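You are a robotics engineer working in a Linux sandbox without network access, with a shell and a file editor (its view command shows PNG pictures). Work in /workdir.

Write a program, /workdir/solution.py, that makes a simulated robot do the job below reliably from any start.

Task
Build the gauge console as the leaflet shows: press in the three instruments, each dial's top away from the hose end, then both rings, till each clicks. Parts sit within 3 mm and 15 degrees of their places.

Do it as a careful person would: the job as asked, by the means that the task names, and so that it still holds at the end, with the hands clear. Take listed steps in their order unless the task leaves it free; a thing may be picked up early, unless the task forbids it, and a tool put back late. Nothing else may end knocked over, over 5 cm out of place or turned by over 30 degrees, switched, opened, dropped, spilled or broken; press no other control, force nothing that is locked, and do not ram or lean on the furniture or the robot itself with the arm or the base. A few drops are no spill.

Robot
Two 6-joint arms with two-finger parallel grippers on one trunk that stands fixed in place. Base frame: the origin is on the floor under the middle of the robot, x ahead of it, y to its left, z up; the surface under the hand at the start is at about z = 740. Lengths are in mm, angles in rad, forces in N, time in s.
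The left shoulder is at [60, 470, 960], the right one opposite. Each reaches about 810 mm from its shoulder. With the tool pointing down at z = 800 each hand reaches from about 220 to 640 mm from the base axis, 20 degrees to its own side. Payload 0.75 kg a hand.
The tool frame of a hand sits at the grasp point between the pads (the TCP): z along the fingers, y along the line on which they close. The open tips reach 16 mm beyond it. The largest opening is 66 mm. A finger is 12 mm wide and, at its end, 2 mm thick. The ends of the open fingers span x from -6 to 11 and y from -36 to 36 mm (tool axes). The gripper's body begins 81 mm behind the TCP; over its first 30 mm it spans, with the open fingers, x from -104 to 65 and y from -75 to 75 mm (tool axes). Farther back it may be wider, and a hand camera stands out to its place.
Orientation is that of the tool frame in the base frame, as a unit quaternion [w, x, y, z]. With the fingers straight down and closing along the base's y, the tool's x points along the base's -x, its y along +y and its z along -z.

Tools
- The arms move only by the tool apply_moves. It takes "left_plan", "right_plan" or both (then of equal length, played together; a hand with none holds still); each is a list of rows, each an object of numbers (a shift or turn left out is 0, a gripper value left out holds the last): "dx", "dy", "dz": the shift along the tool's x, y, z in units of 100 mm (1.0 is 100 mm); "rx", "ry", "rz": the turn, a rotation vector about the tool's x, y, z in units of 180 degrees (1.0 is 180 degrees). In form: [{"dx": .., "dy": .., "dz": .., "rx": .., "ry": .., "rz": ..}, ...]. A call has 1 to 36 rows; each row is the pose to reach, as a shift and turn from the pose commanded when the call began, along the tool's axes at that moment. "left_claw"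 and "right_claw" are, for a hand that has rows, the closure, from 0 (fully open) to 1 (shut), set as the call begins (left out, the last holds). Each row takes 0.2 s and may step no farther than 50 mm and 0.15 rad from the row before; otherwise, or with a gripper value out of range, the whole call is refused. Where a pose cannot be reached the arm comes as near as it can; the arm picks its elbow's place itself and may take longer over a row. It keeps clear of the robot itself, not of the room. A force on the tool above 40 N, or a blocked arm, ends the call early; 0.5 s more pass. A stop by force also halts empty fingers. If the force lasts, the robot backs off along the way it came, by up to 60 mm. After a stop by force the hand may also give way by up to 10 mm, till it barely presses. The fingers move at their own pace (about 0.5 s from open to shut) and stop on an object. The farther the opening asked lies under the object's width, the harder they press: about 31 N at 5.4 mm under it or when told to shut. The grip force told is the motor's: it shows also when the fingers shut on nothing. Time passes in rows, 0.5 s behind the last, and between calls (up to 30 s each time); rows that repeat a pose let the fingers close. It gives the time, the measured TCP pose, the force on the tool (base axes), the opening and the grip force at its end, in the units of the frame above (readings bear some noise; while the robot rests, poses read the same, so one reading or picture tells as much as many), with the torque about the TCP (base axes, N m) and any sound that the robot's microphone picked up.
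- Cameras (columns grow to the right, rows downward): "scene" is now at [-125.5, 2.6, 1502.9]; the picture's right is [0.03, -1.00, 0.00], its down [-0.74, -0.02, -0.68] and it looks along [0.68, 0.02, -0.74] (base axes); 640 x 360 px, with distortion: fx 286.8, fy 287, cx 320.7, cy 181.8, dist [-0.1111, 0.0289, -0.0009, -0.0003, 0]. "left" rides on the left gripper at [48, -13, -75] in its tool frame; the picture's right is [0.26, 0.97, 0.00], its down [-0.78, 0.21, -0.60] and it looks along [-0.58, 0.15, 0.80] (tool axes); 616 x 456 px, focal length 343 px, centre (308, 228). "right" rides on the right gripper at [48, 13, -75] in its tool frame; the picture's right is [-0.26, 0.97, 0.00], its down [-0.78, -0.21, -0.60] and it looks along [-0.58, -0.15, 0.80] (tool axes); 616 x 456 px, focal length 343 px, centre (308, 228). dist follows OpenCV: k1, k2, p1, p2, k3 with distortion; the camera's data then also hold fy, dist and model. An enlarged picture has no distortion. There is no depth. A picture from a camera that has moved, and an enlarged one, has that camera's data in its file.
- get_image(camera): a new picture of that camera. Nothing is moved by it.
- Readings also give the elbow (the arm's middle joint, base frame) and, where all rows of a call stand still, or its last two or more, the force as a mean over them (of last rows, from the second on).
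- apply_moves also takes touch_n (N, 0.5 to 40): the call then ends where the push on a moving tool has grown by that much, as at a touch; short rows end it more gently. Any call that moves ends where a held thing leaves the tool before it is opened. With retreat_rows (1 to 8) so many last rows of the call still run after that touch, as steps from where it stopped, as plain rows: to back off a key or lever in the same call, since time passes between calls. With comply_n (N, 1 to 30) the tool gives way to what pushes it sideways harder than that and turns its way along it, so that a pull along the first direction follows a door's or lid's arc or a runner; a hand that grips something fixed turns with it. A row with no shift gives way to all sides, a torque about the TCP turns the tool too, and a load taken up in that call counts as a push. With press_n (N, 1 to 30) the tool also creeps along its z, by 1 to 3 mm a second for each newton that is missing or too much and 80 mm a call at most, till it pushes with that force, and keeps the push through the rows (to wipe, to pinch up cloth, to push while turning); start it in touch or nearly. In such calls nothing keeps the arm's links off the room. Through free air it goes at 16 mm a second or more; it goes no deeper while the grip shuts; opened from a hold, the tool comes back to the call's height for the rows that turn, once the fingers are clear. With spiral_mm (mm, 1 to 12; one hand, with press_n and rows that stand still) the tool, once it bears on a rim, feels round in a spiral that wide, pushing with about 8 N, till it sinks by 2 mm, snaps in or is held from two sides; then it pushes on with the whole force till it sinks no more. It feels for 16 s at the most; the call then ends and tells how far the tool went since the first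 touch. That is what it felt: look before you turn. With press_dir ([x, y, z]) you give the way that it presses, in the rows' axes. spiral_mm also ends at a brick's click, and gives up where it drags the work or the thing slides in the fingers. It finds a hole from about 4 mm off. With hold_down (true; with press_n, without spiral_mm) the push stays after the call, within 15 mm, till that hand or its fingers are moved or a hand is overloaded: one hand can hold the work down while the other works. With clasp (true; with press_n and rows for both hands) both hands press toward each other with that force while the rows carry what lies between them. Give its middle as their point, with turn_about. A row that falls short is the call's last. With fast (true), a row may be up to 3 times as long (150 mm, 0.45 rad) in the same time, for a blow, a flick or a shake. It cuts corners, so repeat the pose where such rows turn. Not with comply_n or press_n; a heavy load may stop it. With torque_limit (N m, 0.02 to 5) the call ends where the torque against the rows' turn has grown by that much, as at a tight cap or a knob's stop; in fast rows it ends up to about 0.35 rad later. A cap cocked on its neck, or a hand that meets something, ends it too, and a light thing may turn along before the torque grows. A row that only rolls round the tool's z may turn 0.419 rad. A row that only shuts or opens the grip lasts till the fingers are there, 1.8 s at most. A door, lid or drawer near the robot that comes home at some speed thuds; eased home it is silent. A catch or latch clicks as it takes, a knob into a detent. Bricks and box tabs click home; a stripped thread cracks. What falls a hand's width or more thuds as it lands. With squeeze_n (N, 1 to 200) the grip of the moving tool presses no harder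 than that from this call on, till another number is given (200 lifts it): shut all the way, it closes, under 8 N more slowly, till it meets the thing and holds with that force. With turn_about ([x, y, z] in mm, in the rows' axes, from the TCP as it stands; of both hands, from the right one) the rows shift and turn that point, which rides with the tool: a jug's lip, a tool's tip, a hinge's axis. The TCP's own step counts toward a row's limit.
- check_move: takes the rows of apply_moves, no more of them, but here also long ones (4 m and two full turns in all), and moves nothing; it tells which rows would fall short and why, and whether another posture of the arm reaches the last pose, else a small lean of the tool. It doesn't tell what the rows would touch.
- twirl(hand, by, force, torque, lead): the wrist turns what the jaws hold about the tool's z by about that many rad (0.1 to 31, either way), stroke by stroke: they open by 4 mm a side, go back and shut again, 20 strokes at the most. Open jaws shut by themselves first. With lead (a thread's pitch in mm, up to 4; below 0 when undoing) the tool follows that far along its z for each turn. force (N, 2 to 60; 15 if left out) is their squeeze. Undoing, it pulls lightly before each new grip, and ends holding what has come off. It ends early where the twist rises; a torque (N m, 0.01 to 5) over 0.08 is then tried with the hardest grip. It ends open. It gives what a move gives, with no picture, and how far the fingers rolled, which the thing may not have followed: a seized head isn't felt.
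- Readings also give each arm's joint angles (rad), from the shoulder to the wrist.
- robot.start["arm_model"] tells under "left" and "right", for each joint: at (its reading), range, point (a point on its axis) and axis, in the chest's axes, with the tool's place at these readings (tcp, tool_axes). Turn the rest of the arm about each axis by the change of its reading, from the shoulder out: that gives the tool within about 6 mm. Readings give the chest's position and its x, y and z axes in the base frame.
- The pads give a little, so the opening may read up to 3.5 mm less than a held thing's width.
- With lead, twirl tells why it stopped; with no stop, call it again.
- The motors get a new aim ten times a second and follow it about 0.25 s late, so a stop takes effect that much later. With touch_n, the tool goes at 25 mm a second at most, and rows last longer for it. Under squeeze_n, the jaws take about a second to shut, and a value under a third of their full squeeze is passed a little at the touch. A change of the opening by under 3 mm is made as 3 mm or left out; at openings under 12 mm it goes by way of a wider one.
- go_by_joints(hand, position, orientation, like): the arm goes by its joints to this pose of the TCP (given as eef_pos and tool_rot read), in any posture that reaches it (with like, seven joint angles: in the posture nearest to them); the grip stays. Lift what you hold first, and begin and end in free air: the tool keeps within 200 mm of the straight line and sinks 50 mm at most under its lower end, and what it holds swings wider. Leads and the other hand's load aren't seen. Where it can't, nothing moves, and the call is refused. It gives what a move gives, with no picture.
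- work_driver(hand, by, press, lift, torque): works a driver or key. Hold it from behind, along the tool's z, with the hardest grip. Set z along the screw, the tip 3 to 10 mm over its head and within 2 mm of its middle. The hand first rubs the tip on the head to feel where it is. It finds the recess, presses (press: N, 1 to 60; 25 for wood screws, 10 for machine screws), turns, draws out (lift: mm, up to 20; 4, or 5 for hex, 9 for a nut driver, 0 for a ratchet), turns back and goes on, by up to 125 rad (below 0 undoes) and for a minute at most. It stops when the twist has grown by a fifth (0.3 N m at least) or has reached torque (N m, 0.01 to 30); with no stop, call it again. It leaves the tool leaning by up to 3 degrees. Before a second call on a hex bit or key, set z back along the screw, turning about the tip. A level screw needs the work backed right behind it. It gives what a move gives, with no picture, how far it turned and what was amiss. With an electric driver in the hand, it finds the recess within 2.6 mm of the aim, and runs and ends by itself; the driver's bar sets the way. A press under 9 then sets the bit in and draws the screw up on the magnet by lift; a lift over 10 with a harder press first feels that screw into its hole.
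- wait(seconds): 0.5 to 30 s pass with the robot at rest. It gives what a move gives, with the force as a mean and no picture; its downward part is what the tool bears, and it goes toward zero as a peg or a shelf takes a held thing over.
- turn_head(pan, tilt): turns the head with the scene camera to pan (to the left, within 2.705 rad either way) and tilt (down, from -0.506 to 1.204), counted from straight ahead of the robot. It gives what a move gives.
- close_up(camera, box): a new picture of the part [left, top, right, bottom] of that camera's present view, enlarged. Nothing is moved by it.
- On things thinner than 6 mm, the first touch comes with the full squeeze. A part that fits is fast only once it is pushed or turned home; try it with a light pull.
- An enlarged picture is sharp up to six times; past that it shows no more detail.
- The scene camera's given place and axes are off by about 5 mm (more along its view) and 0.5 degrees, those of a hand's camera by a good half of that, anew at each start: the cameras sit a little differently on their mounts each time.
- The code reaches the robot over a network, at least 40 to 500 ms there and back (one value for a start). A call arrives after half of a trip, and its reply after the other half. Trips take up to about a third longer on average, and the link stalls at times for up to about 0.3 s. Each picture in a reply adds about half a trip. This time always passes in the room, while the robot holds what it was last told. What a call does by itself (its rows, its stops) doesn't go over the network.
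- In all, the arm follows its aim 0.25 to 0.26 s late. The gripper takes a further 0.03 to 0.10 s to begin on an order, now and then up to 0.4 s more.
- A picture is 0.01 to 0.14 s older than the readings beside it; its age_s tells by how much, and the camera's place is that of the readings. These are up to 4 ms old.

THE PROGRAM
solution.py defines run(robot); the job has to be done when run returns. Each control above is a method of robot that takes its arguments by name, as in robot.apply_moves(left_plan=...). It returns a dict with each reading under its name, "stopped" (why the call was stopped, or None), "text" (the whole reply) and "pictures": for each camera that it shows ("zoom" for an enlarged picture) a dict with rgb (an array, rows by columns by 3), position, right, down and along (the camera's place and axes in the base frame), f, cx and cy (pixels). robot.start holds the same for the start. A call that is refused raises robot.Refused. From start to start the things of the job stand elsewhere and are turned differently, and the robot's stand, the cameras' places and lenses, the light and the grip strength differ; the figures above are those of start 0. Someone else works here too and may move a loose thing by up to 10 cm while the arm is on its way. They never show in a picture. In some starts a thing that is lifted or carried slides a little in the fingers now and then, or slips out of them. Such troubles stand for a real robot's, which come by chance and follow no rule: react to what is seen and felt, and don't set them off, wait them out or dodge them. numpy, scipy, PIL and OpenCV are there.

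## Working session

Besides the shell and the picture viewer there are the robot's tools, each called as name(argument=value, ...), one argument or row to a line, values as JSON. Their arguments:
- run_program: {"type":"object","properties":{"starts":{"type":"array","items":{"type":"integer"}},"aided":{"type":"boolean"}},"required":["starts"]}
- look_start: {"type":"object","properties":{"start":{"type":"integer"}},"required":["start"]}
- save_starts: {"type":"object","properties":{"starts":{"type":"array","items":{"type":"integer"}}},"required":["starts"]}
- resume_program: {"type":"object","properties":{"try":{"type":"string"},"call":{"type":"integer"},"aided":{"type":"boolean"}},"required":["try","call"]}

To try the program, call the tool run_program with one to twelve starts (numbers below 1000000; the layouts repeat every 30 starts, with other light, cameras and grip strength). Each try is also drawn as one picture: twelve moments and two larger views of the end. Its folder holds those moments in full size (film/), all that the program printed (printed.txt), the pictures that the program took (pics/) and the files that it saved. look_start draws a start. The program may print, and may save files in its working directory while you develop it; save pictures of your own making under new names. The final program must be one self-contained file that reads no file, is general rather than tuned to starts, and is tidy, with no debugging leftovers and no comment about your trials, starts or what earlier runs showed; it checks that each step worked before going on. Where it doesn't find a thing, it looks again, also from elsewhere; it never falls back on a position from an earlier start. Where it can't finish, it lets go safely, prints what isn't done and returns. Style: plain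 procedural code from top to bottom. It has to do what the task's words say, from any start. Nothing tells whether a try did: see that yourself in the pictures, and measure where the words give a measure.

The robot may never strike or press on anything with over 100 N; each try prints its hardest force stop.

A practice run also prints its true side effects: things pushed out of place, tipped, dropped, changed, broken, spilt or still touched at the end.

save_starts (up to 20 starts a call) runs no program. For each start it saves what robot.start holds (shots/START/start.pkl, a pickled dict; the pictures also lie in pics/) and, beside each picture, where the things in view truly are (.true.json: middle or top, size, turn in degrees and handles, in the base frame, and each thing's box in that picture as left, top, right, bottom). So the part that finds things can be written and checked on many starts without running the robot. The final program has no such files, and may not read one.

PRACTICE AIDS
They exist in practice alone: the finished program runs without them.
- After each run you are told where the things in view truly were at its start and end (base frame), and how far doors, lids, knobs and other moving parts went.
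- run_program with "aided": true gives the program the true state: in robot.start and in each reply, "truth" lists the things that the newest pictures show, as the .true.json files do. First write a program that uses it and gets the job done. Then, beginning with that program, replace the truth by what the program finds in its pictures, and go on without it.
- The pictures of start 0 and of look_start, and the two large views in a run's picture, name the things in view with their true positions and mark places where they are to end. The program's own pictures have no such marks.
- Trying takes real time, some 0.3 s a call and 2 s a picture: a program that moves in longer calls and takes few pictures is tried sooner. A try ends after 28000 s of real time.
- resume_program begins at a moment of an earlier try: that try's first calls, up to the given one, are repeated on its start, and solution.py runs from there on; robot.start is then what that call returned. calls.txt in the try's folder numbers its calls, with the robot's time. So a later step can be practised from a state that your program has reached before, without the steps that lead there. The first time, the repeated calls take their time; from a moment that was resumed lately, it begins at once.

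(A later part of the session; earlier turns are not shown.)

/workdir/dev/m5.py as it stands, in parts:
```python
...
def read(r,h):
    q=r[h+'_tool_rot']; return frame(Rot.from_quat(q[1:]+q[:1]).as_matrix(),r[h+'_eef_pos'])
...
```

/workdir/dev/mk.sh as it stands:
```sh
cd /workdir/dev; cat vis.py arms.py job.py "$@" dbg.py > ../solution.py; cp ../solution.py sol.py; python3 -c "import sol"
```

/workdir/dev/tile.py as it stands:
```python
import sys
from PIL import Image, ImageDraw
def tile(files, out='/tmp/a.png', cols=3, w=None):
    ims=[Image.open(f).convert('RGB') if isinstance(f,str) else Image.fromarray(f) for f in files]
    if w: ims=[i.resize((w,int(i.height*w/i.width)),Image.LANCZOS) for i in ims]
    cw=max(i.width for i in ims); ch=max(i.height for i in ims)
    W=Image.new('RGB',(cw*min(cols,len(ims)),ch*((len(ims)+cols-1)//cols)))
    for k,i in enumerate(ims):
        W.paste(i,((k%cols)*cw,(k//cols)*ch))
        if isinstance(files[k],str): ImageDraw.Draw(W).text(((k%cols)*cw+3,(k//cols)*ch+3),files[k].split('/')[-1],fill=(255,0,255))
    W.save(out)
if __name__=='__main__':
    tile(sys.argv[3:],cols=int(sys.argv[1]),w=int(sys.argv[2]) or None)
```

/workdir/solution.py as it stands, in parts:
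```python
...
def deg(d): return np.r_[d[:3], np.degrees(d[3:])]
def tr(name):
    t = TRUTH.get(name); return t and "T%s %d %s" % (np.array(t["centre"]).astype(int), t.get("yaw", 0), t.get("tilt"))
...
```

```bash
cd /workdir/dev; cat job.py
```

```text
# ---------------------------------------------------------------- planning

def things(but):
    """What stands on the board apart from the part named, as upright cylinders: x, y, radius and top."""
    rows = [(*carry(world["boot"], [x, 0, 0])[:2], r + CUP_WALL, BOARD_Z + BOOT_H) for x, r in zip(CUP_X, CUP_R)]
    rows += [(*carry(world["boot"], [x, 0, 0])[:2], 9, BOARD_Z + BOOT_H) for x in (-40, -58)]
    rows += [(*middle_of(name, T)[:2], PARTS[name]["r"], T[2, 3] + PARTS[name]["h"]) for name, T in whereabouts().items() if name != but]
    return np.array(rows)


def hand_balls(opening):
    """The hand in its tool frame as rows of middle and radius, the fingers' ends first."""
    rows = [(3 + edge * (4.8 + 0.21 * back - r), side * (opening / 2 + r), 17.5 - back, r)
            for back, r in ((3, 2), (11, 3.5), (20, 5), (32, 7.5), (47, 10), (64, 11), (82, 12)) for edge in (-1, 1) for side in (-1, 1)]
    rows += [(0, y, -97, 26) for y in (-54, -18, 18, 54)] + [(51, y, -87, 17) for y in (-13, 13)]
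    return np.array(rows + [(-82, 0, -118, 32), (-45, 0, -130, 22), (0, 0, -145, 34), (0, 0, -195, 40)], float)


def spare(P, radii, cylinders):
    """The least room between balls at P and the cylinders."""
    aside = size(P[..., None, :2] - cylinders[:, :2]) - cylinders[:, 2]
    above = P[..., None, 2] - cylinders[:, 3]
    return ((np.hypot(np.maximum(aside, 0), np.maximum(above, 0))).min(-1) - radii).min(-1)


def opening_for(name):
    return min(66.0, 2 * PARTS[name]["r"] + 18)


def tip_of(name):
    """How much farther the hand leans to tip the part: an instrument goes in near edge first, a ring far edge first."""
    return -TIP if "bore" in PARTS[name] else TIP


def holding(name, heading, lean):
    """The tool's axes and place for holding a part whose underside's middle is at the origin."""
    R = leaning(heading, lean)
    return R, UP * (9.0 if "bore" in PARTS[name] else 21.5) - R @ GRIP


def ease(hand, name, pose, headings, leans):
    """How easily, by lean and heading, the hand holds the part at this pose; below zero it cannot."""
    a, foot, tilt = arm[hand], pose[:3, 3], (pose @ inv(levelled(pose)))[:3, :3]
    R, tcp = holding(name, headings, leans)
    R, tcp, tipped_R = tilt @ R, foot + tcp @ tilt.T, tilt @ leaning(headings, leans + tip_of(name))
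    wrist = tcp - R[..., 2] * a["lengths"][2] - a["errors"][9:12]
    _, dip, bend = np.moveaxis(arm_angles(hand, wrist), -1, 0)
    _, tipped_dip, tipped_bend = np.moveaxis(arm_angles(hand, wrist + (R - tipped_R)[..., 2] * (a["lengths"][2] + 12) + 6 * UP), -1, 0)
    under = -unit((wrist - a["shoulder"]) * [1, 1, 0]) * np.sin(dip + bend)[..., None] - UP * np.cos(dip + bend)[..., None]
    askew = np.arccos(np.clip(R[..., 1] @ unit(np.cross(UP, foot - a["shoulder"])), -1, 1))
    lowest = a["range"][1, 1] - a["zero"][1] + a["errors"][1]
    room = np.min([(lowest - dip - 0.02) * 100, (lowest - tipped_dip) * 200, (np.minimum(bend, tipped_bend) - 0.25) * 30, (2.4 - bend) * 30,
                   ((under * R[..., 2]).sum(-1) - a["errors"][4] - 0.14) * 70, (-R[..., 2, 2] - 0.5) * 200, (2.2 - askew) * 20], 0)
    able, balls, near = room > 0, hand_balls(opening_for(name)), things(name)
    P = tcp[able][:, None] + balls[:, :3] @ R[able].transpose(0, 2, 1)
    own = (size(near[:, :2] - foot[:2]) < 8) & (tilt_of(pose) < 0.05)
    above = P[..., 2] - balls[:, 3] - min(BOARD_Z, foot[2])
    room[able] = np.min([room[able], 2 * spare(P, balls[:, 3], near[~own]), 2 * above[:, 12:].min(-1), 8 * above.min(-1)], 0)
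    return np.where(room > 0, np.minimum(room, 9) + 8 * (1 - np.arccos(np.clip(-R[..., 2, 2], -1, 1))) + 2.2 - askew, -1.0)


def best_leg(hand, name, start, goal, any_turn, leans):
    """The easiest way for one hand to take the part from start to goal, or to goal turned anyhow: its ease, the grip, both poses."""
    swing = 0.0 if any_turn else yaw_of(goal) - yaw_of(start)
    put = ease(hand, name, goal, HEADINGS + swing, leans)
    take = ease(hand, name, start, HEADINGS, leans) if put.max() > 0 else put
    placed = put.max(1, keepdims=True) if any_turn else put
    both = np.where(np.minimum(take, placed) > 0, 0.9 * np.minimum(take, placed) + 0.05 * (take + placed), -1.0)
    row, column = np.unravel_index(both.argmax(), both.shape)
    if any_turn:
        goal = spun(goal, yaw_of(start) + HEADINGS[put[row].argmax()] - HEADINGS[column])
    held = inv(frame(*holding(name, HEADINGS[column] - yaw_of(start), leans[row, 0])))
    return dict(ease=both.max(), hand=hand, planned=held, held=held, start=start, goal=goal, home=False)


def easiest_leg(name, start, goal, any_turn, leans=LEANS):
    return max((best_leg(hand, name, start, goal, any_turn, leans) for hand in HANDS), key=lambda leg: leg["ease"])


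def free_spots(name):
    """Places on the board where the part would stand well clear of everything else."""
    low, high, r = world["board"].min(0), world["board"].max(0), PARTS[name]["r"]
    spots = np.stack(np.meshgrid(np.arange(low[0], high[0], 20), np.arange(low[1], high[1], 20), [BOARD_Z]), -1).reshape(-1, 3)
    return spots[(on_board(spots) > r + 12) & (spare(spots[:, None], r, things(name)) > 22)]


def resting_place(name, leg):
    """The nearest free spot on which the hand can stand the part that it holds, else the place it came from."""
    hand, balls, spots = leg["hand"], hand_balls(opening_for(name)), free_spots(name)
    here = tool(hand) @ leg["held"]
    for spot in spots[np.argsort(size(spots - here[:3, 3]))]:
        goal = upright(spot, yaw_of(here) + heading_to(hand, spot) - heading_to(hand, here[:3, 3]))
        T = goal @ inv(leg["held"])
        if spare(carry(T, balls[:, :3]), balls[:, 3], things(name)) > 5 and min(posture(hand, shifted(T, UP * z))[1] for z in (0, 60)) > 0.1:
            return goal
    return leg["start"]


def righting(name, start):
    """A leg that takes a fallen part to a free spot near a shoulder and leaves it as upright as the hand can; or None."""
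    best, spots = (-np.inf, None), free_spots(name)
    for hand in HANDS:
        for spot in spots[np.argsort(size(spots - arm[hand]["shoulder"]) + 0.3 * size(spots - start[:3, 3]))][:24:3]:
            axis = unit(np.cross(UP, spot - arm[hand]["shoulder"]))
            for tilt in (0.0, -0.3, 0.3, -0.6, 0.6, -np.pi / 2):
                goal = frame(turn(axis * tilt), spot + UP * PARTS[name]["r"] * abs(np.sin(tilt)))
                leg = best_leg(hand, name, start, goal, True, ANY_LEANS)
                if leg["ease"] > 0 and leg["ease"] - 10 * tilt ** 2 > best[0]:
                    best = (leg["ease"] - 10 * tilt ** 2, leg)
    return best[1]


def plan(name, start):
    """The next leg of the part's way: to its seat, or else to a free spot from which a hand can take it there."""
    ring, seat = "bore" in PARTS[name], seat_of(name, world["boot"])
    if tilt_of(start) > 0.1:
        return righting(name, start)
    direct = dict(easiest_leg(name, start, seat, ring), home=True)
    if direct["ease"] > 9:
        return direct
    spots = free_spots(name)
    best = (direct["ease"] + 1 if direct["ease"] > 0 else -np.inf, direct)
    for spot in spots[np.argsort(size(spots - start[:3, 3]) + size(spots - seat[:3, 3]))][:70]:
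        onward = easiest_leg(name, upright(spot), seat, True)
        if onward["ease"] < max(best[0], 0):
            continue
        swing = wrap(yaw_of(seat) - yaw_of(onward["goal"]) - yaw_of(start))
        for share in (1.0,) if ring else (1.0, 0.5):
            leg = easiest_leg(name, start, upright(spot, yaw_of(start) + share * swing), ring)
            score = min(leg["ease"], onward["ease"]) - size(spot - start[:3, 3]) / 150 - 30 * (1 - share)
            if leg["ease"] > 0 and score > best[0]:
                best = (score, leg)
    return best[1] if best[1]["ease"] > 0 else righting(name, start)


def arm_balls(hand, T, opening):
    balls, places = hand_balls(opening), links(hand, posture(hand, T)[0])[1]
    fore = places[4] + np.outer(np.linspace(0.15, 1, 7), places[2] - places[4])
    return np.vstack([np.c_[carry(T, balls[:, :3]), balls[:, 3]], np.c_[fore, np.full(7, 38.0)]])


def clearance(A, B):
    return (size(A[:, None, :3] - B[:, :3]) - A[:, None, 3] - B[:, 3]).min()


def lookouts(hand, P, busy):
    """Poses, the best first, from which this hand's camera sees P, clear of the other arm now and when it is busy there."""
    found, radial = [], heading_to(hand, P)
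    along, avoid = np.linspace(0.2, 1, 17)[:, None], np.vstack([busy, arm_balls(other(hand), tool(other(hand)), 66)])
    for distance in (230, 270, 320):
        for swing in np.radians([-45, -30, -15, 0, 15, 30, 45, 60]) * -np.sign(arm[hand]["shoulder"][1]):
            for lean in (0.2, 0.35, 0.5, 0.65):
                T = facing(hand, P, distance, radial + swing, lean, 0.3)
                if posture(hand, T)[1] < 0.2:
                    continue
                balls, eye = arm_balls(hand, T, 66), carry(T, true_mount(hand)[:3, 3])
                free = clearance(np.hstack([P + along * (eye - P), 28 * (1 - along)]), busy)
                room = min(clearance(balls, avoid), world["board"][:, 0].max() + 80 - (balls[:, 0] + balls[:, 3]).max())
                if room > 25:
                    found.append((min(free, 10) + min(room - 50, 0) - distance / 30 - 12 * lean, T))
    return [T for _, T in sorted(found, key=lambda pair: -pair[0])]


def route(hand, name, held, goal):
    """Tool poses that take the held part to goal, as low as the things on the way allow."""
    start, balls, near = tool(hand) @ held, hand_balls(2 * PARTS[name]["r"]), things(name)
    rims = carry(held, np.vstack([rays(16) * PARTS[name]["r"] + UP * z for z in (0, PARTS[name]["h"])]))
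    points, radii = np.vstack([balls[:, :3], rims]), np.r_[balls[:, 3], np.zeros(32)]
    for z in max(start[2, 3], goal[2, 3]) + np.arange(0, 70, 5):
        A, B = (shifted(T, UP * (z - T[2, 3])) for T in (start, goal))
        if min(spare(carry(T @ inv(held), points), radii, near) for T in line(A, B, 10)) > 11:
            break
    return [T @ inv(held) for T in [A] + line(A, B, 35) + [goal]]


# ---------------------------------------------------------------- handling the parts

def spot_loose(view):
    """Note where the view plainly shows loose parts; the names of those."""
    shown, spots = {}, {name: spot_part(view, name) for name in PARTS if name not in fitted}
    dbg("spots", [(n[:9], p[:2].round().astype(int).tolist(), round(float(m), 2)) for n, (p, m) in spots.items()])
    dbg_draw(view, None, None, "survey")
    for name in sorted(spots, key=lambda each: -spots[each][1]):
        place, match = spots[name]
        if match > 0.45 and all(size(place - T[:3, 3]) > 25 for T in shown.values()):
            shown[name] = upright(place)
    loose.update(shown)
    return list(shown)


def whole_board():
    return look("scene", np.r_[world["board"].mean(0), BOARD_Z], 190)


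def hunt(name, places):
    """Look closely at these places with each hand's camera for the part, however it lies; its pose, or None."""
    best = (None, 0.4)
    for P in places:
        for hand in sorted(HANDS, key=lambda each: size(P - arm[each]["shoulder"])):
            park(other(hand))
            poses = lookouts(hand, P + 18 * UP, arm_balls(other(hand), tool(other(hand)), 66))
            if poses and move(hand, poses[:1], step=40, hold=2, opening=66):
                best = max(best, see_anyhow(hand, name, P), key=lambda fit: fit[1])
                dbg("found", hand, None if best[0] is None else "%s %.2f tilt %.0f" % (middle_of(name, best[0]), best[1], np.degrees(tilt_of(best[0]))), P, tr(name))
                if best[1] > 0.7:
                    return best[0]
    return best[0]


def survey(name):
    """Look for the part with the head camera and, unless it plainly stands free, with the hands' cameras; its pose, or None."""
    for hand in HANDS:
        park(hand)
    view = whole_board()
    shown = name in spot_loose(view)
    if shown and spare(loose[name][None, :3, 3], PARTS[name]["r"], things(name)) > 3:
        T = see("scene", name, loose[name], 3)
        if T is not None:
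            world["before"] = (view, dict(loose))
            return T
    places = [spot_change(view, name)] if "before" in world else []
    if name in loose and all(size(P - loose[name][:3, 3]) > 15 for P in places):
        places.insert(0 if shown else 1, loose[name][:3, 3])
    T = hunt(name, places)
    for hand in HANDS:
        P = np.r_[world["board"].mean(0), BOARD_Z] + [0, arm[hand]["shoulder"][1] / 4, 0]
        if T is None:
            park(other(hand))
            if move(hand, [facing(hand, P, 320, heading_to(hand, P), 0.3, 0.1)], step=40, opening=66):
                place, match = spot_part(look(hand, P, 190), name)
                T = hunt(name, [place]) if match > 0.2 else None
    return T


def gripping(hand):
    """Whether anything is between the shut fingers; a grip that has gone slack is given time to close."""
    for _ in range(4):
        if now[hand + "_finger_force"] > 5 or not arm[hand]["shut"]:
            break
        call("wait", seconds=0.5)
    return now[hand + "_finger_force"] > 5 and now[hand + "_gripper_width"] > 3


def has(hand, name):
    """Whether the fingers stand as wide as they do on this part."""
    part = PARTS[name]
    return gripping(hand) and 2 * part.get("neck", part["r"]) - 6 < now[hand + "_gripper_width"] < 2 * part["r"] + 3


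def check_grip(camera, name, leg):
    """See where the part really sits in the fingers and note it in the leg; its pose, or None if it is gone."""
    hand = leg["hand"]
    swivels = np.outer([0.12, -0.12, 0.24, -0.24], tool(hand)[:3, 1])
    seen = see(camera, name, tool(hand) @ leg["held"], 8, 0.5 * (camera != hand), swivels) if has(hand, name) else None
    if seen is not None:
        dbg("grip by", camera, deg(gap(seen, tool(hand) @ leg["held"])), "from planned", deg(gap(inv(leg["planned"]) @ inv(tool(hand)) @ seen, np.eye(4))))
        leg["held"] = inv(tool(hand)) @ seen
    return seen


def hover(name, leg):
    """Bring the open hand over the part; the part's pose as the hand's camera sees it there, or None."""
    hand, T = leg["hand"], leg["start"] @ inv(leg["held"])
    T = shifted(T, T[:3, 2] * 42 / T[2, 2])
    return see(hand, name, leg["start"], 25) if move(hand, [shifted(T, UP * 40), T], opening=opening_for(name)) else None


def take(name, leg, T):
    """Close in on the part at T by sight and grip it; whether the fingers hold it."""
    hand, held, trail = leg["hand"], leg["held"], np.zeros(3)
    for distances in [(18,), (0,)] + [(14, 0)] * 6:
        path = [shifted(T, 0.6 * UP - trail) @ inv(held) @ upright(-UP * distance) for distance in distances]
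        seen = see(hand, name, T, 6, 0) if move(hand, path, step=8, hold=4) else None
        if seen is None:
            return False
        T, off = settled(seen), gap(tool(hand) @ held, seen)
        dbg("part", T[:3, 3], "yaw %.0f tilt %.1f" % (np.degrees(yaw_of(T)), np.degrees(tilt_of(seen))), "off", off[:3], tr(name))
        if size(off[:2]) < 2.6 and -0.8 < off[2] < 2.2:
            break
        trail += 0.5 * (gap(tool(hand), path[-1])[:3] - trail)
    grip(hand, 0)
    dbg("width", now[hand + "_gripper_width"], now[hand + "_finger_force"])
    leg["held"] = inv(tool(hand)) @ T
    leg["held"][1, 3] = 0
    return has(hand, name)


def well_held(leg):
    """Whether the part sits in the fingers as planned, so that they can press it home without touching the boot."""
    slip = inv(leg["planned"]) @ leg["held"]
    return -4 < slip[2, 3] < 2.2 and size(slip[:2, 3]) < 6 and tilt_of(slip) < 0.12


def let_go(hand, name):
    grip(hand, opening_for(name) - 4 * (opening_for(name) < 66))
    rise(hand, 45)


def set_down(name, leg, goal):
    """Carry the part to a spot, lower it till it stands and let it go."""
    hand = leg["hand"]
    path = route(hand, name, leg["held"], shifted(goal, UP * 12))
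    if move(hand, [T for T in path if posture(hand, T)[1] >= 0], step=20):
        check_grip(hand, name, leg)
    if gripping(hand):
        move(hand, [goal @ inv(leg["held"])], step=6, hold=2, load=1.5)
    let_go(hand, name)


def press_home(hand):
    """Push down ever harder till it clicks, then ease off."""
    before = caught()
    for force in (12, 17, 21, 25, 28, 31, 33, 34):
        if caught() > before or not bear(hand, force):
            break
    for force in (13, 5):
        if now[hand + "_contact_force"][2] > force:
            bear(hand, force)


def way_in(name, seat, held):
    """The level way toward the robot, and the tipped part's pose over the seat before it slides that way."""
    back = -unit((seat @ inv(held))[:3, 2] * [1, 1, 0])
    return back, nudge(seat, np.r_[-3.5 * back + UP * (PARTS[name]["entry"] + 7), np.cross(UP, back) * tip_of(name)])


def sink(leg, R, back):
    """Turn the held part to the axes R while it goes down a little under a light load."""
    hand = leg["hand"]
    T = frame(R, (tool(hand) @ leg["held"])[:3, 3] - 2.5 * UP + 0.8 * back)
    return move(hand, [T @ inv(leg["held"])], step=4, hold=2, load=3.5)


def work_in(name, leg, seat):
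    """Dab the tipped part along the rim till its low edge meets the wall and it drops, then level and sink it."""
    hand, held = leg["hand"], leg["held"]
    back, over = way_in(name, seat, held)
    heights = [PARTS[name]["entry"] + 3]
    for along in np.arange(-1, 10, 2):
        T = shifted(over, back * along + UP * (seat[2, 3] + heights[-1] - 0.5 - over[2, 3]))
        if not move(hand, [T @ inv(held), shifted(T, back - 3 * UP) @ inv(held)], step=4, hold=2, load=3):
            return False
        heights.append(gap(tool(hand) @ held, seat)[2])
        dbg("  slide", along, "%.1f" % (gap(tool(hand) @ held, seat)[:3] @ back), "h %.1f" % heights[-1], "F %.1f %.1f" % (-back @ now[hand + "_contact_force"], now[hand + "_contact_force"][2]))
        if heights[-1] < max(heights[1] - 5.5, 4):
            break
    for share in (0.6, 0.2, 0):
        if not sink(leg, turn(np.cross(UP, back) * tip_of(name) * share) @ seat[:3, :3], back):
            return False
        dbg("  sink", share, "%.1f" % (gap(tool(hand) @ held, seat)[:3] @ back), "h %.1f" % (gap(tool(hand) @ held, seat)[2]), "F %.1f %.1f" % (-back @ now[hand + "_contact_force"], now[hand + "_contact_force"][2]))
    return True


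def watch_seat(name, leg):
    """Set the free hand's camera to watch the part's seat; the seat's pose as it sees it, or None."""
    hand, eye, part = leg["hand"], other(leg["hand"]), PARTS[name]
    busy = np.vstack([arm_balls(hand, shifted(leg["goal"], UP * z) @ inv(leg["held"]), 2 * part["r"]) for z in (0, 30)])
    for W, reach in zip(lookouts(eye, leg["goal"][:3, 3] + UP * part["h"], busy), (12, 25, 50, 110)):
        boot = see_boot(eye, reach) if move(eye, [W], step=40, hold=3, opening=66) else None
        dbg("boot by watcher", None if boot is None else deg(gap(boot, world["boot"])))
        if boot is None:
            continue
        if size(gap(boot, world["boot"])[:2]) > 12:
            world["boot"] = upright(np.r_[boot[:2, 3], BOARD_Z], yaw_of(boot))
        if "bore" not in part:
            return levelled(seat_of(name, boot))
        below = next(each for each in fitted if PARTS[each]["cup"] == part["cup"])
        seen = see(eye, below, seat_of(below, boot), 4, 0.5)
        dbg("below", None if seen is None else deg(gap(seen, seat_of(below, boot))))
        if seen is not None:
            return upright(carry(seen, UP * SHOULDER_H), yaw_of(leg["goal"]))
    return None


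def enter(name, leg, seat):
    """Line the part up over its seat under the other hand's camera and work it in; whether it went in."""
    hand, eye, over = leg["hand"], other(leg["hand"]), way_in(name, seat, leg["held"])[1]
    path = route(hand, name, leg["held"], shifted(over, UP * 6))
    for _ in range(12):
        seen = check_grip(eye, name, leg) if move(hand, path, step=20 if len(path) > 1 else 5, hold=2) else None
        if seen is None or tilt_of(inv(leg["planned"]) @ leg["held"]) > 0.2:
            return False
        off = gap(seen, over)
        dbg("at", deg(off), tr(name))
        if size(off[:2]) < 2 and size(off[3:5]) < 0.035 and abs(off[5]) < 0.08 and off[2] > -5:
            seen = check_grip(eye, name, leg) if work_in(name, leg, seat) else None
            if seen is None:
                return False
            dbg("in", deg(gap(seen, seat)), tr(name))
            if gap(seen, seat)[2] < PARTS[name]["entry"] / 2 + 0.5:
                return True
        path = [over @ inv(leg["held"])]
    return False


def sits(name, seen, seat):
    """Whether the part was seen down in its seat, level, and with its dial's top the right way."""
    if seen is None:
        return False
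    off = gap(seen, seat)
    return size(off[:2]) < 10 and off[2] < 4.5 and tilt_of(seen) < 0.1 and ("bore" in PARTS[name] or abs(off[5]) < 0.2)


def install(name, leg):
    """Put the held part into its seat, press it and let go; whether it is then seen to sit right."""
    seat = watch_seat(name, leg)
    if seat is None or not enter(name, leg, seat):
        return False
    press_home(leg["hand"])
    let_go(leg["hand"], name)
    seen = see(other(leg["hand"]), name, seat, 10, 0.5)
    dbg("seated", sounds, None if seen is None else deg(gap(seen, seat)), tr(name))
    return sits(name, seen, seat)


def press_afresh(name):
    """Press a seated instrument with the shut fingertips, or a ring in a new grip; False if it is not in its seat."""
    part, seat = PARTS[name], seat_of(name, world["boot"])
    leg = easiest_leg(name, seat, seat, True)
    hand, R = leg["hand"], (seat @ inv(leg["held"]))[:3, :3]
    dbg("PRESS AGAIN", name, leg["hand"], leg["ease"])
    park(other(hand))
    seen = hover(name, leg)
    if not sits(name, seen, seat):
        return False
    if "bore" in part:
        if take(name, leg, levelled(seen)):
            press_home(hand)
        let_go(hand, name)
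    else:
        T = frame(R, carry(seen, UP * part["h"]) - R @ FINGERTIP)
        if move(hand, [shifted(T, UP * 10)], step=10, hold=4, opening=0) and move(hand, [T], step=4, hold=2, load=3):
            press_home(hand)
        rise(hand, 30)
    return True


def press_again():
    """If the last part has not clicked, or any has popped loose, press once more; whether all in the boot have clicked."""
    for name in 3 * (fitted if "pop" in sounds else fitted[-1:]):
        covered = name not in fitted or any(PARTS[each]["cup"] == PARTS[name]["cup"] for each in fitted[fitted.index(name) + 1:])
        if caught() < len(fitted) and not covered and not press_afresh(name):
            fitted.remove(name)
    return caught() >= len(fitted)


def fit(name):
    """Bring one part into its seat, looking for it afresh after every leg and every mishap; whether it got there."""
    start = None
    for _ in range(12):
        start = survey(name) if start is None else start
        leg = None if start is None else plan(name, settled(start))
        if leg is None:
            start = None
            continue
        hand = leg["hand"]
        dbg("PLAN", name, hand, "home" if leg["home"] else "stage", "ease %.1f" % leg["ease"], "lean %.0f" % np.degrees(np.arccos(-leg["held"][2, 2])), leg["start"][:3, 3], leg["goal"][:3, 3], "%.0f %.0f" % (np.degrees(yaw_of(leg["start"])), np.degrees(yaw_of(leg["goal"]))))
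        park(other(hand))
        start = hover(name, leg)
        dbg("hover", None if start is None else deg(gap(start, leg["start"])), tr(name))
        if start is None or size(gap(start, leg["start"])[:3]) > 15 or size(gap(start, leg["start"])[3:]) > 0.25:
            continue
        leg["start"], start = settled(start), None
        if not take(name, leg, leg["start"]):
            let_go(hand, name)
            continue
        firm = rise(hand, 18) and check_grip(hand, name, leg) is not None and well_held(leg)
        spot_loose(whole_board())
        if firm and leg["home"] and install(name, leg):
            fitted.append(name)
            loose.pop(name, None)
            return True
        if gripping(hand):
            free = not leg["home"] and spare(leg["goal"][None, :3, 3], PARTS[name]["r"], things(name)) > 5
            set_down(name, leg, leg["goal"] if free else resting_place(name, leg))
        else:
            rise(hand, 25)
    return False


def run(given):
    global robot
    robot = given
    now.update(robot.start)
    for hand in HANDS:
        load_arm(hand)
        park(hand)
    if find_board() and all([calibrate(hand) for hand in HANDS]):
        for _ in range(3 * len(PARTS)):
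            if not press_again() or len(fitted) == len(PARTS) or not fit(next(name for name in PARTS if name not in fitted)):
                break
    for hand in HANDS:
        park(hand)
    missing = [name for name in PARTS if name not in fitted]
    if missing or caught() < len(fitted):
        print("Not done: " + ", ".join(missing or ["one part has not clicked home"]))
    else:
        print("The console is built.")
```

```bash
cd /workdir/dev; cat dbg.py; cat e11.py; cat ed.py; cat show.py; cat sm.py; cat lg.sh; cat t_side.py; cat side.py; ls ../runs | tail -20
```

```text
import pickle, time
np.set_printoptions(precision=2, suppress=True, linewidth=220)
LOG, DRAWN, TRUTH = [], [], {}
NAMES = {"pressure gauge capsule": "pressure gauge", "depth gauge capsule": "depth gauge", "compass capsule": "compass", "gauge guard ring": "guard ring", "compass bezel": "compass bezel"}
_call = call
def call(method, **a):
    r = _call(method, **a)
    if "heard" not in r: now.pop("heard", None)
    for t in r.get("truth", []) or []:
        if t["name"] in NAMES: TRUTH[NAMES[t["name"]]] = t
    LOG.append((method, a, {k: v for k, v in r.items() if k not in ("pictures",)}))
    extra = [l for l in r["text"].split("\n") if l.split(":")[0] not in r and "joints allow" not in l and method not in ("close_up", "get_image")]
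    new = {k: v for k, v in r.items() if k not in robot.start and "joints allow" not in k and "mean force" not in k and "cx and" not in k and k not in ("taken", "truth")}
    if extra or r.get("stopped") or new: dbg("   !", method, r.get("stopped"), extra, new)
    return r
OUT = []
def dbg(*a):
    OUT.append("%6.1f " % now.get("time", 0) + " ".join(("%.2f" % x if isinstance(x, (float, np.floating)) else str(x)) for x in a))
KEEP = []
def dbg_keep(*a): KEEP[:] = a
def dbg_flush(): dbg(*KEEP); KEEP[:] = []
def deg(d): return np.r_[d[:3], np.degrees(d[3:])]
def tr(name):
    t = TRUTH.get(name); return t and "T%s %d %s" % (np.array(t["centre"]).astype(int), t.get("yaw", 0), t.get("tilt"))
def dbg_draw(view, name, T, label):
    DRAWN.append(dict(rgb=view["rgb"].astype(np.uint8), pose=view["pose"], f=view["f"], centre=view["centre"], name=name, T=T, label=label, time=now.get("time"), truth=dict(TRUTH), fitted=list(fitted),
                      uv=edges_in(view, name, T)[1] if name is not None else np.zeros((0, 2)), now={k: v for k, v in now.items() if k not in ("pictures", "truth", "text")}))
def dbg_see(camera, name, T): dbg_draw(look(camera, carry(T, UP * 20), 50), name, T, "top")
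_run = run
def run(r):
    for t in r.start.get("truth", []) or []:
        if t["name"] in NAMES: TRUTH[NAMES[t["name"]]] = t
    t0 = time.process_time()
    try:
        _run(r)
    finally:
        dbg("cpu", time.process_time() - t0)
        open("dbg.txt", "w").write("\n".join(OUT) + "\n")
        pickle.dump(dict(log=LOG, drawn=DRAWN, arm=arm, world=world), open("log.pkl", "wb"))


_enter, DROPPED = enter, []
def enter(name, leg, seat):
    rng = np.random.default_rng(int(abs(robot.start["left_eef_pos"][2]) * 10) + len(fitted))
    if name in DROPPED or rng.random() > 0.6:
        return _enter(name, leg, seat)
    DROPPED.append(name); hand = leg["hand"]
    path = route(hand, name, leg["held"], shifted(way_in(name, seat, leg["held"])[1], UP * 6))
    path = [T for A, B in zip(path, path[1:]) for T in line(A, B, 3)]
    d = rng.uniform(0, 50)
    k = next(i for i, T in enumerate(path) if size(gap(T @ leg["held"], seat)[:2]) < max(d, 5))
    move(hand, path[:k:8] + [shifted(path[k], -UP * rng.uniform(0, 4))], step=20)
    grip(hand, 66); rise(hand, 40); dbg("DROP", name, d, tr(name)); print("DROP", name, "%.0f" % d, tr(name))
    return False
def sub(f, a, b):
    s=open(f).read(); assert s.count(a)==1, (f, a, s.count(a)); open(f,'w').write(s.replace(a,b))
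def between(f, a, b, new):
    s=open(f).read(); i=s.index(a); j=s.index(b, i+1) if b else len(s); open(f,'w').write(s[:i]+new+s[j:])
import sys,glob,pickle,cv2,numpy as np
from tile import tile
d=glob.glob(f'/workdir/runs/{sys.argv[1]}*')[0]; D=pickle.load(open(d+'/log.pkl','rb'))['drawn']
if len(sys.argv)<3:
    print(' | '.join(f"{i} {x['time']:.0f}s {x['label']}" for i,x in enumerate(D))); sys.exit()
idx=eval('np.r_['+sys.argv[2]+']'); cols=int(sys.argv[3]); w=int(sys.argv[4]); ims=[]
for i in idx:
    if i>=len(D): break
    x=D[i]; im=(255*(x['rgb']/255.)**.7).astype(np.uint8)
    for q in x['uv']: cv2.circle(im,(int(np.clip(q[0],-9,2000)*16),int(np.clip(q[1],-9,2000)*16)),20 if w>=500 else 30,(255,0,255),-1,cv2.LINE_AA,4)
    cv2.putText(im,f"{i} {x['time']:.0f}s {x['label']}",(4,22),0,.7,(0,255,0),2); ims.append(im)
tile(ims,cols=cols,w=w)
"""sm.py RUN : one line a start"""
import sys,glob,re,pickle,numpy as np
for f in sorted(glob.glob("../runs/%s*/dbg.txt"%sys.argv[1]), key=lambda s:int(re.search(r"start(\d+)",s)[1])):
    L=open(f).read().split("\n"); out=[]
    for l in L:
        w=l.split()
        if len(w)<2: continue
        k=w[1]
        if k=="PLAN": out.append(" | %s%s%s@%s "%(w[2][0].upper() if "bezel" not in l else "B", "l" if " left " in l else "r", "" if " home " in l else "s", w[0].split(".")[0]))
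        elif k=="PRESS": out.append(" | AGAIN ")
        elif k=="hover": out.append("h" if "None" not in w[2] else "h?")
        elif k=="part": out.append(".")
        elif k=="DROP": out.append("[DROP %s]"%l.split()[-1])
        elif k=="found": out.append(" F"+("?" if w[3]=="None" else w[2][0]))
        elif k=="width": out.append("g")
        elif k=="at": out.append("a")
        elif k=="slide": out.append("-")
        elif k=="in": out.append("i?" if w[2]=="None" else "i%.0f"%float(re.findall(r"-?[\d.]+",l.split("[")[1])[2]))
        elif k=="bear" and "snap" in l or k=="bear" and "pop" in l: out.append("(%s %s r%.2f)"%(" ".join(re.findall("snap|pop",l)).replace("snap","S"),l.split(",")[2].split("]")[0].strip(),float(l.split("room")[1].split()[0])))
        elif k=="seated": out.append("?" if "] None" in l else "")
        elif k=="UNREACHABLE": out.append("U")
        elif k=="!" and not re.search(r"None \[\] \{'heard': '(snap|, )*'\}",l): out.append("<%s>"%re.sub(r"\s+"," ",l.split("!")[1]).replace("apply_moves","")[:70])
        elif k=="cpu": out.append(" | t=%s cpu %s"%(w[0],w[2]))
    print(re.search(r"start(\d+)",f)[1], "".join(out))
# usage: lg.sh RUN t0 t1 [exclude regex]
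awk -v a=$2 -v b=$3 '$1>=a && $1<=b' /workdir/runs/$1*/dbg.txt | grep -v -E "${4:-XXXX}" | tr -s ' ' | sed 's/\[ /[/g; s/ \]/]/g' | cut -c1-200
import sol as S,time,pickle
from sol import *
from bias import V
from side import sides
np.set_printoptions(precision=0,suppress=True,linewidth=200)
for s,P,n,D in sides():
    world.update(P['world']); arm.update(P['arm']); fitted[:]=D[0]['fitted']; loose.clear()
    prev=[d for d in P['drawn'] if d['label']=='survey' and d['time']<D[0]['time']][-2]
    spot_loose(V(prev)); world['before']=(V(prev),dict(loose)); spot_loose(V(D[0]))
    c=np.array(D[0]['truth'][n]['centre'])-[525,20,751]+world['boot'][:3,3]; p=spot_change(V(D[0]),n); print(s,n,p-c,end=' | ')
    for d in D[1:]:
        S.look=lambda *a: V(d); t0=time.time(); T,sh=see_anyhow('left',n,p)
        print(middle_of(n,T)-c,'%.2f tilt %.0f to %.0f'%(sh,np.degrees(tilt_of(T)),np.degrees(np.arctan2(T[1,2],T[0,2]))),'%.0fs'%(time.time()-t0),end=' ')
        if sh>.45:
            t0=time.time(); leg=plan(n,T)
            print(None if leg is None else (leg['hand'],'%.0f'%leg['ease'],leg['goal'][:3,3],'tilt %.0f'%np.degrees(tilt_of(leg['goal'])),['%.2f'%posture(leg['hand'],leg[k]@inv(leg['held']))[1] for k in ('start','goal')]),'%.0fs'%(time.time()-t0),end=' | ')
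    print()
import pickle,glob,numpy as np,cv2
from tile import tile
def sides():
    for s,n in ((30,'depth gauge'),(32,'pressure gauge'),(33,'compass'),(34,'depth gauge')):
        P=pickle.load(open(f'../runs/024_start{s}/log.pkl','rb'))
        D=[d for d in P['drawn'] if d['label']=='survey' and d['truth'][n].get('tilt')==90]
        yield s,P,n,D[:3]
if __name__=='__main__':
    ims=[]
    for s,P,n,D in sides():
        for d in D: ims.append((255*(d['rgb']/255.)**.8).astype(np.uint8))
    tile(ims,cols=3,w=440)
023_start18
023_start22
023_start24
023_start25
023_start27
023_start28
023_start29
023_start43
024_start30
024_start31
024_start32
024_start33
024_start34
024_start35
025_start30
025_start32
025_start34
025_start35
025_start36
025_start37
```

```bash
cd /workdir/dev; for f in vis arms job; do cp $f.py ${f}_v4.py; done
cat > clean.py <<'E'
import re
s="\n\n".join(open(f).read().rstrip("\n")+"\n" for f in ("vis.py","arms.py","job.py"))
s="\n".join(l for l in s.split("\n") if not l.strip().startswith("dbg"))
s=re.sub(r"    done = (steer\(.*\))\n    return done\n", r"    return \1\n", s)
assert "dbg" not in s and "deg(" not in s and " tr(" not in s
open("../solution.py","w").write(s); compile(s,"s","exec"); print(len(s.split("\n")),"lines")
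E
python3 clean.py; cd ..; python3 -c "import solution"; python3 -m pyflakes solution.py 2>&1 | head; cd dev; python3 show.py 025_start30 23,24,25,26,27,28 3 440
```

```text
1257 lines
python3.13: No module named pyflakes
```

run_program(
  starts=[38,39,40,41],
)

```text
start 38: the program ran to its end; ended at 380 s after 253 calls; force stops 0; side effects: none; picture: runs/026_start38/film.png
truly, at the start (base frame, mm): pressure gauge capsule middle [530.0, 145.0, 765.0], turned -40.0 degrees; depth gauge capsule middle [510.0, -100.0, 763.0], turned -155.0 degrees; compass capsule middle [565.0, -175.0, 765.0], turned -60.0 degrees; gauge guard ring middle [590.0, 225.0, 756.0], turned 90.0 degrees; compass bezel middle [610.0, -95.0, 756.0], turned 90.0 degrees; blue hose middle [502.0, -405.0, 744.0]; console boot middle [560.0, 20.0, 760.0], turned -90.0 degrees; console job board middle [565.0, 20.0, 750.0], turned -90.0 degrees; blue hose plug middle [607.0, -373.0, 747.0], turned -90.0 degrees; blue hose plug middle [607.0, -437.0, 747.0], turned -90.0 degrees; red hose middle [502.0, -523.0, 744.0]
truly, at the end (base frame, mm): pressure gauge capsule middle [523.0, 20.0, 772.0], turned -90.0 degrees; depth gauge capsule middle [581.0, 21.0, 769.0], turned -89.0 degrees; compass capsule middle [633.0, 21.0, 772.0], turned -90.0 degrees; gauge guard ring middle [523.0, 20.0, 785.0], turned 72.0 degrees; compass bezel middle [633.0, 21.0, 784.0], turned 77.0 degrees; blue hose middle [502.0, -405.0, 744.0]; red hose middle [502.0, -523.0, 744.0]; blue hose plug middle [607.0, -373.0, 747.0], turned -90.0 degrees; blue hose plug middle [607.0, -437.0, 747.0], turned -90.0 degrees; red hose plug middle [607.0, -491.0, 747.0], turned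 -90.0 degrees; green hose middle [502.0, -641.0, 744.0]; green hose plug middle [607.0, -609.0, 747.0], turned -90.0 degrees; console boot middle [559.0, 21.0, 760.0], turned -89.0 degrees; console job board middle [565.0, 20.0, 750.0], turned -90.0 degrees
The console is built.

start 39: the program ran to its end; ended at 434 s after 251 calls; force stops 0; side effects: none; picture: runs/026_start39/film.png
truly, at the start (base frame, mm): pressure gauge capsule middle [530.0, 145.0, 765.0], turned -40.0 degrees; depth gauge capsule middle [510.0, -100.0, 763.0], turned -155.0 degrees; compass capsule middle [565.0, -175.0, 765.0], turned -60.0 degrees; gauge guard ring middle [590.0, 225.0, 756.0], turned 90.0 degrees; compass bezel middle [610.0, -95.0, 756.0], turned 90.0 degrees; console boot middle [560.0, 20.0, 760.0], turned -90.0 degrees; console job board middle [565.0, 20.0, 750.0], turned -90.0 degrees
truly, at the end (base frame, mm): pressure gauge capsule middle [525.0, 22.0, 772.0], turned -91.0 degrees; depth gauge capsule middle [583.0, 22.0, 769.0], turned -90.0 degrees; compass capsule middle [635.0, 22.0, 772.0], turned -91.0 degrees; gauge guard ring middle [525.0, 22.0, 785.0], turned 73.0 degrees; compass bezel middle [635.0, 22.0, 784.0], turned 73.0 degrees; blue hose middle [502.0, -405.0, 744.0]; red hose middle [502.0, -523.0, 744.0]; blue hose plug middle [607.0, -373.0, 747.0], turned -90.0 degrees; red hose plug middle [607.0, -555.0, 747.0], turned -90.0 degrees; green hose middle [502.0, -641.0, 744.0]; green hose plug middle [607.0, -609.0, 747.0], turned -90.0 degrees; console boot middle [560.0, 22.0, 760.0], turned -90.0 degrees; console job board middle [565.0, 20.0, 750.0], turned -90.0 degrees
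The console is built.

start 40: the program ran to its end; ended at 387 s after 258 calls; force stops 0; side effects: none; picture: runs/026_start40/film.png
truly, at the start (base frame, mm): pressure gauge capsule middle [530.0, 145.0, 765.0], turned -40.0 degrees; depth gauge capsule middle [510.0, -100.0, 763.0], turned -155.0 degrees; compass capsule middle [565.0, -175.0, 765.0], turned -60.0 degrees; gauge guard ring middle [590.0, 225.0, 756.0], turned 90.0 degrees; compass bezel middle [610.0, -95.0, 756.0], turned 90.0 degrees; console boot middle [560.0, 20.0, 760.0], turned -90.0 degrees; console job board middle [565.0, 20.0, 750.0], turned -90.0 degrees; blue hose middle [502.0, -405.0, 744.0]
truly, at the end (base frame, mm): pressure gauge capsule middle [524.0, 21.0, 772.0], turned -89.0 degrees; depth gauge capsule middle [582.0, 21.0, 769.0], turned -91.0 degrees; compass capsule middle [634.0, 21.0, 772.0], turned -91.0 degrees; gauge guard ring middle [524.0, 21.0, 785.0], turned 73.0 degrees; compass bezel middle [634.0, 21.0, 784.0], turned 84.0 degrees; blue hose middle [502.0, -405.0, 744.0]; red hose middle [502.0, -523.0, 744.0]; blue hose plug middle [607.0, -373.0, 747.0], turned -90.0 degrees; blue hose plug middle [607.0, -437.0, 747.0], turned -90.0 degrees; red hose plug middle [607.0, -555.0, 747.0], turned -90.0 degrees; green hose middle [502.0, -641.0, 744.0]; green hose plug middle [607.0, -609.0, 747.0], turned -90.0 degrees; console boot middle [559.0, 21.0, 760.0], turned -90.0 degrees; console job board middle [565.0, 20.0, 750.0], turned -90.0 degrees
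The console is built.

start 41: the program ran to its end; ended at 453 s after 280 calls; force stops 0; side effects: none; picture: runs/026_start41/film.png
truly, at the start (base frame, mm): pressure gauge capsule middle [530.0, 145.0, 765.0], turned -40.0 degrees; depth gauge capsule middle [510.0, -100.0, 763.0], turned -155.0 degrees; compass capsule middle [565.0, -175.0, 765.0], turned -60.0 degrees; gauge guard ring middle [590.0, 225.0, 756.0], turned 90.0 degrees; compass bezel middle [610.0, -95.0, 756.0], turned 90.0 degrees; blue hose middle [502.0, -405.0, 744.0]; blue hose plug middle [608.0, -373.0, 747.0], turned -90.0 degrees; console boot middle [560.0, 20.0, 760.0], turned -90.0 degrees; console job board middle [565.0, 20.0, 750.0], turned -90.0 degrees; blue hose plug middle [608.0, -437.0, 747.0], turned -90.0 degrees; red hose middle [502.0, -523.0, 744.0]; red hose plug middle [608.0, -491.0, 747.0], turned -90.0 degrees
truly, at the end (base frame, mm): pressure gauge capsule middle [523.0, 21.0, 772.0], turned -88.0 degrees; depth gauge capsule middle [581.0, 22.0, 769.0], turned -90.0 degrees; compass capsule middle [633.0, 23.0, 772.0], turned -90.0 degrees; gauge guard ring middle [523.0, 21.0, 785.0], turned 71.0 degrees; compass bezel middle [633.0, 23.0, 784.0], turned 92.0 degrees; blue hose middle [502.0, -405.0, 744.0]; red hose middle [502.0, -523.0, 744.0]; blue hose plug middle [608.0, -373.0, 747.0], turned -90.0 degrees; red hose plug middle [608.0, -555.0, 747.0], turned -90.0 degrees; green hose middle [503.0, -641.0, 744.0]; green hose plug middle [608.0, -609.0, 747.0], turned -90.0 degrees; console boot middle [558.0, 22.0, 760.0], turned -89.0 degrees; console job board middle [565.0, 20.0, 750.0], turned -90.0 degrees
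The console is built.
```

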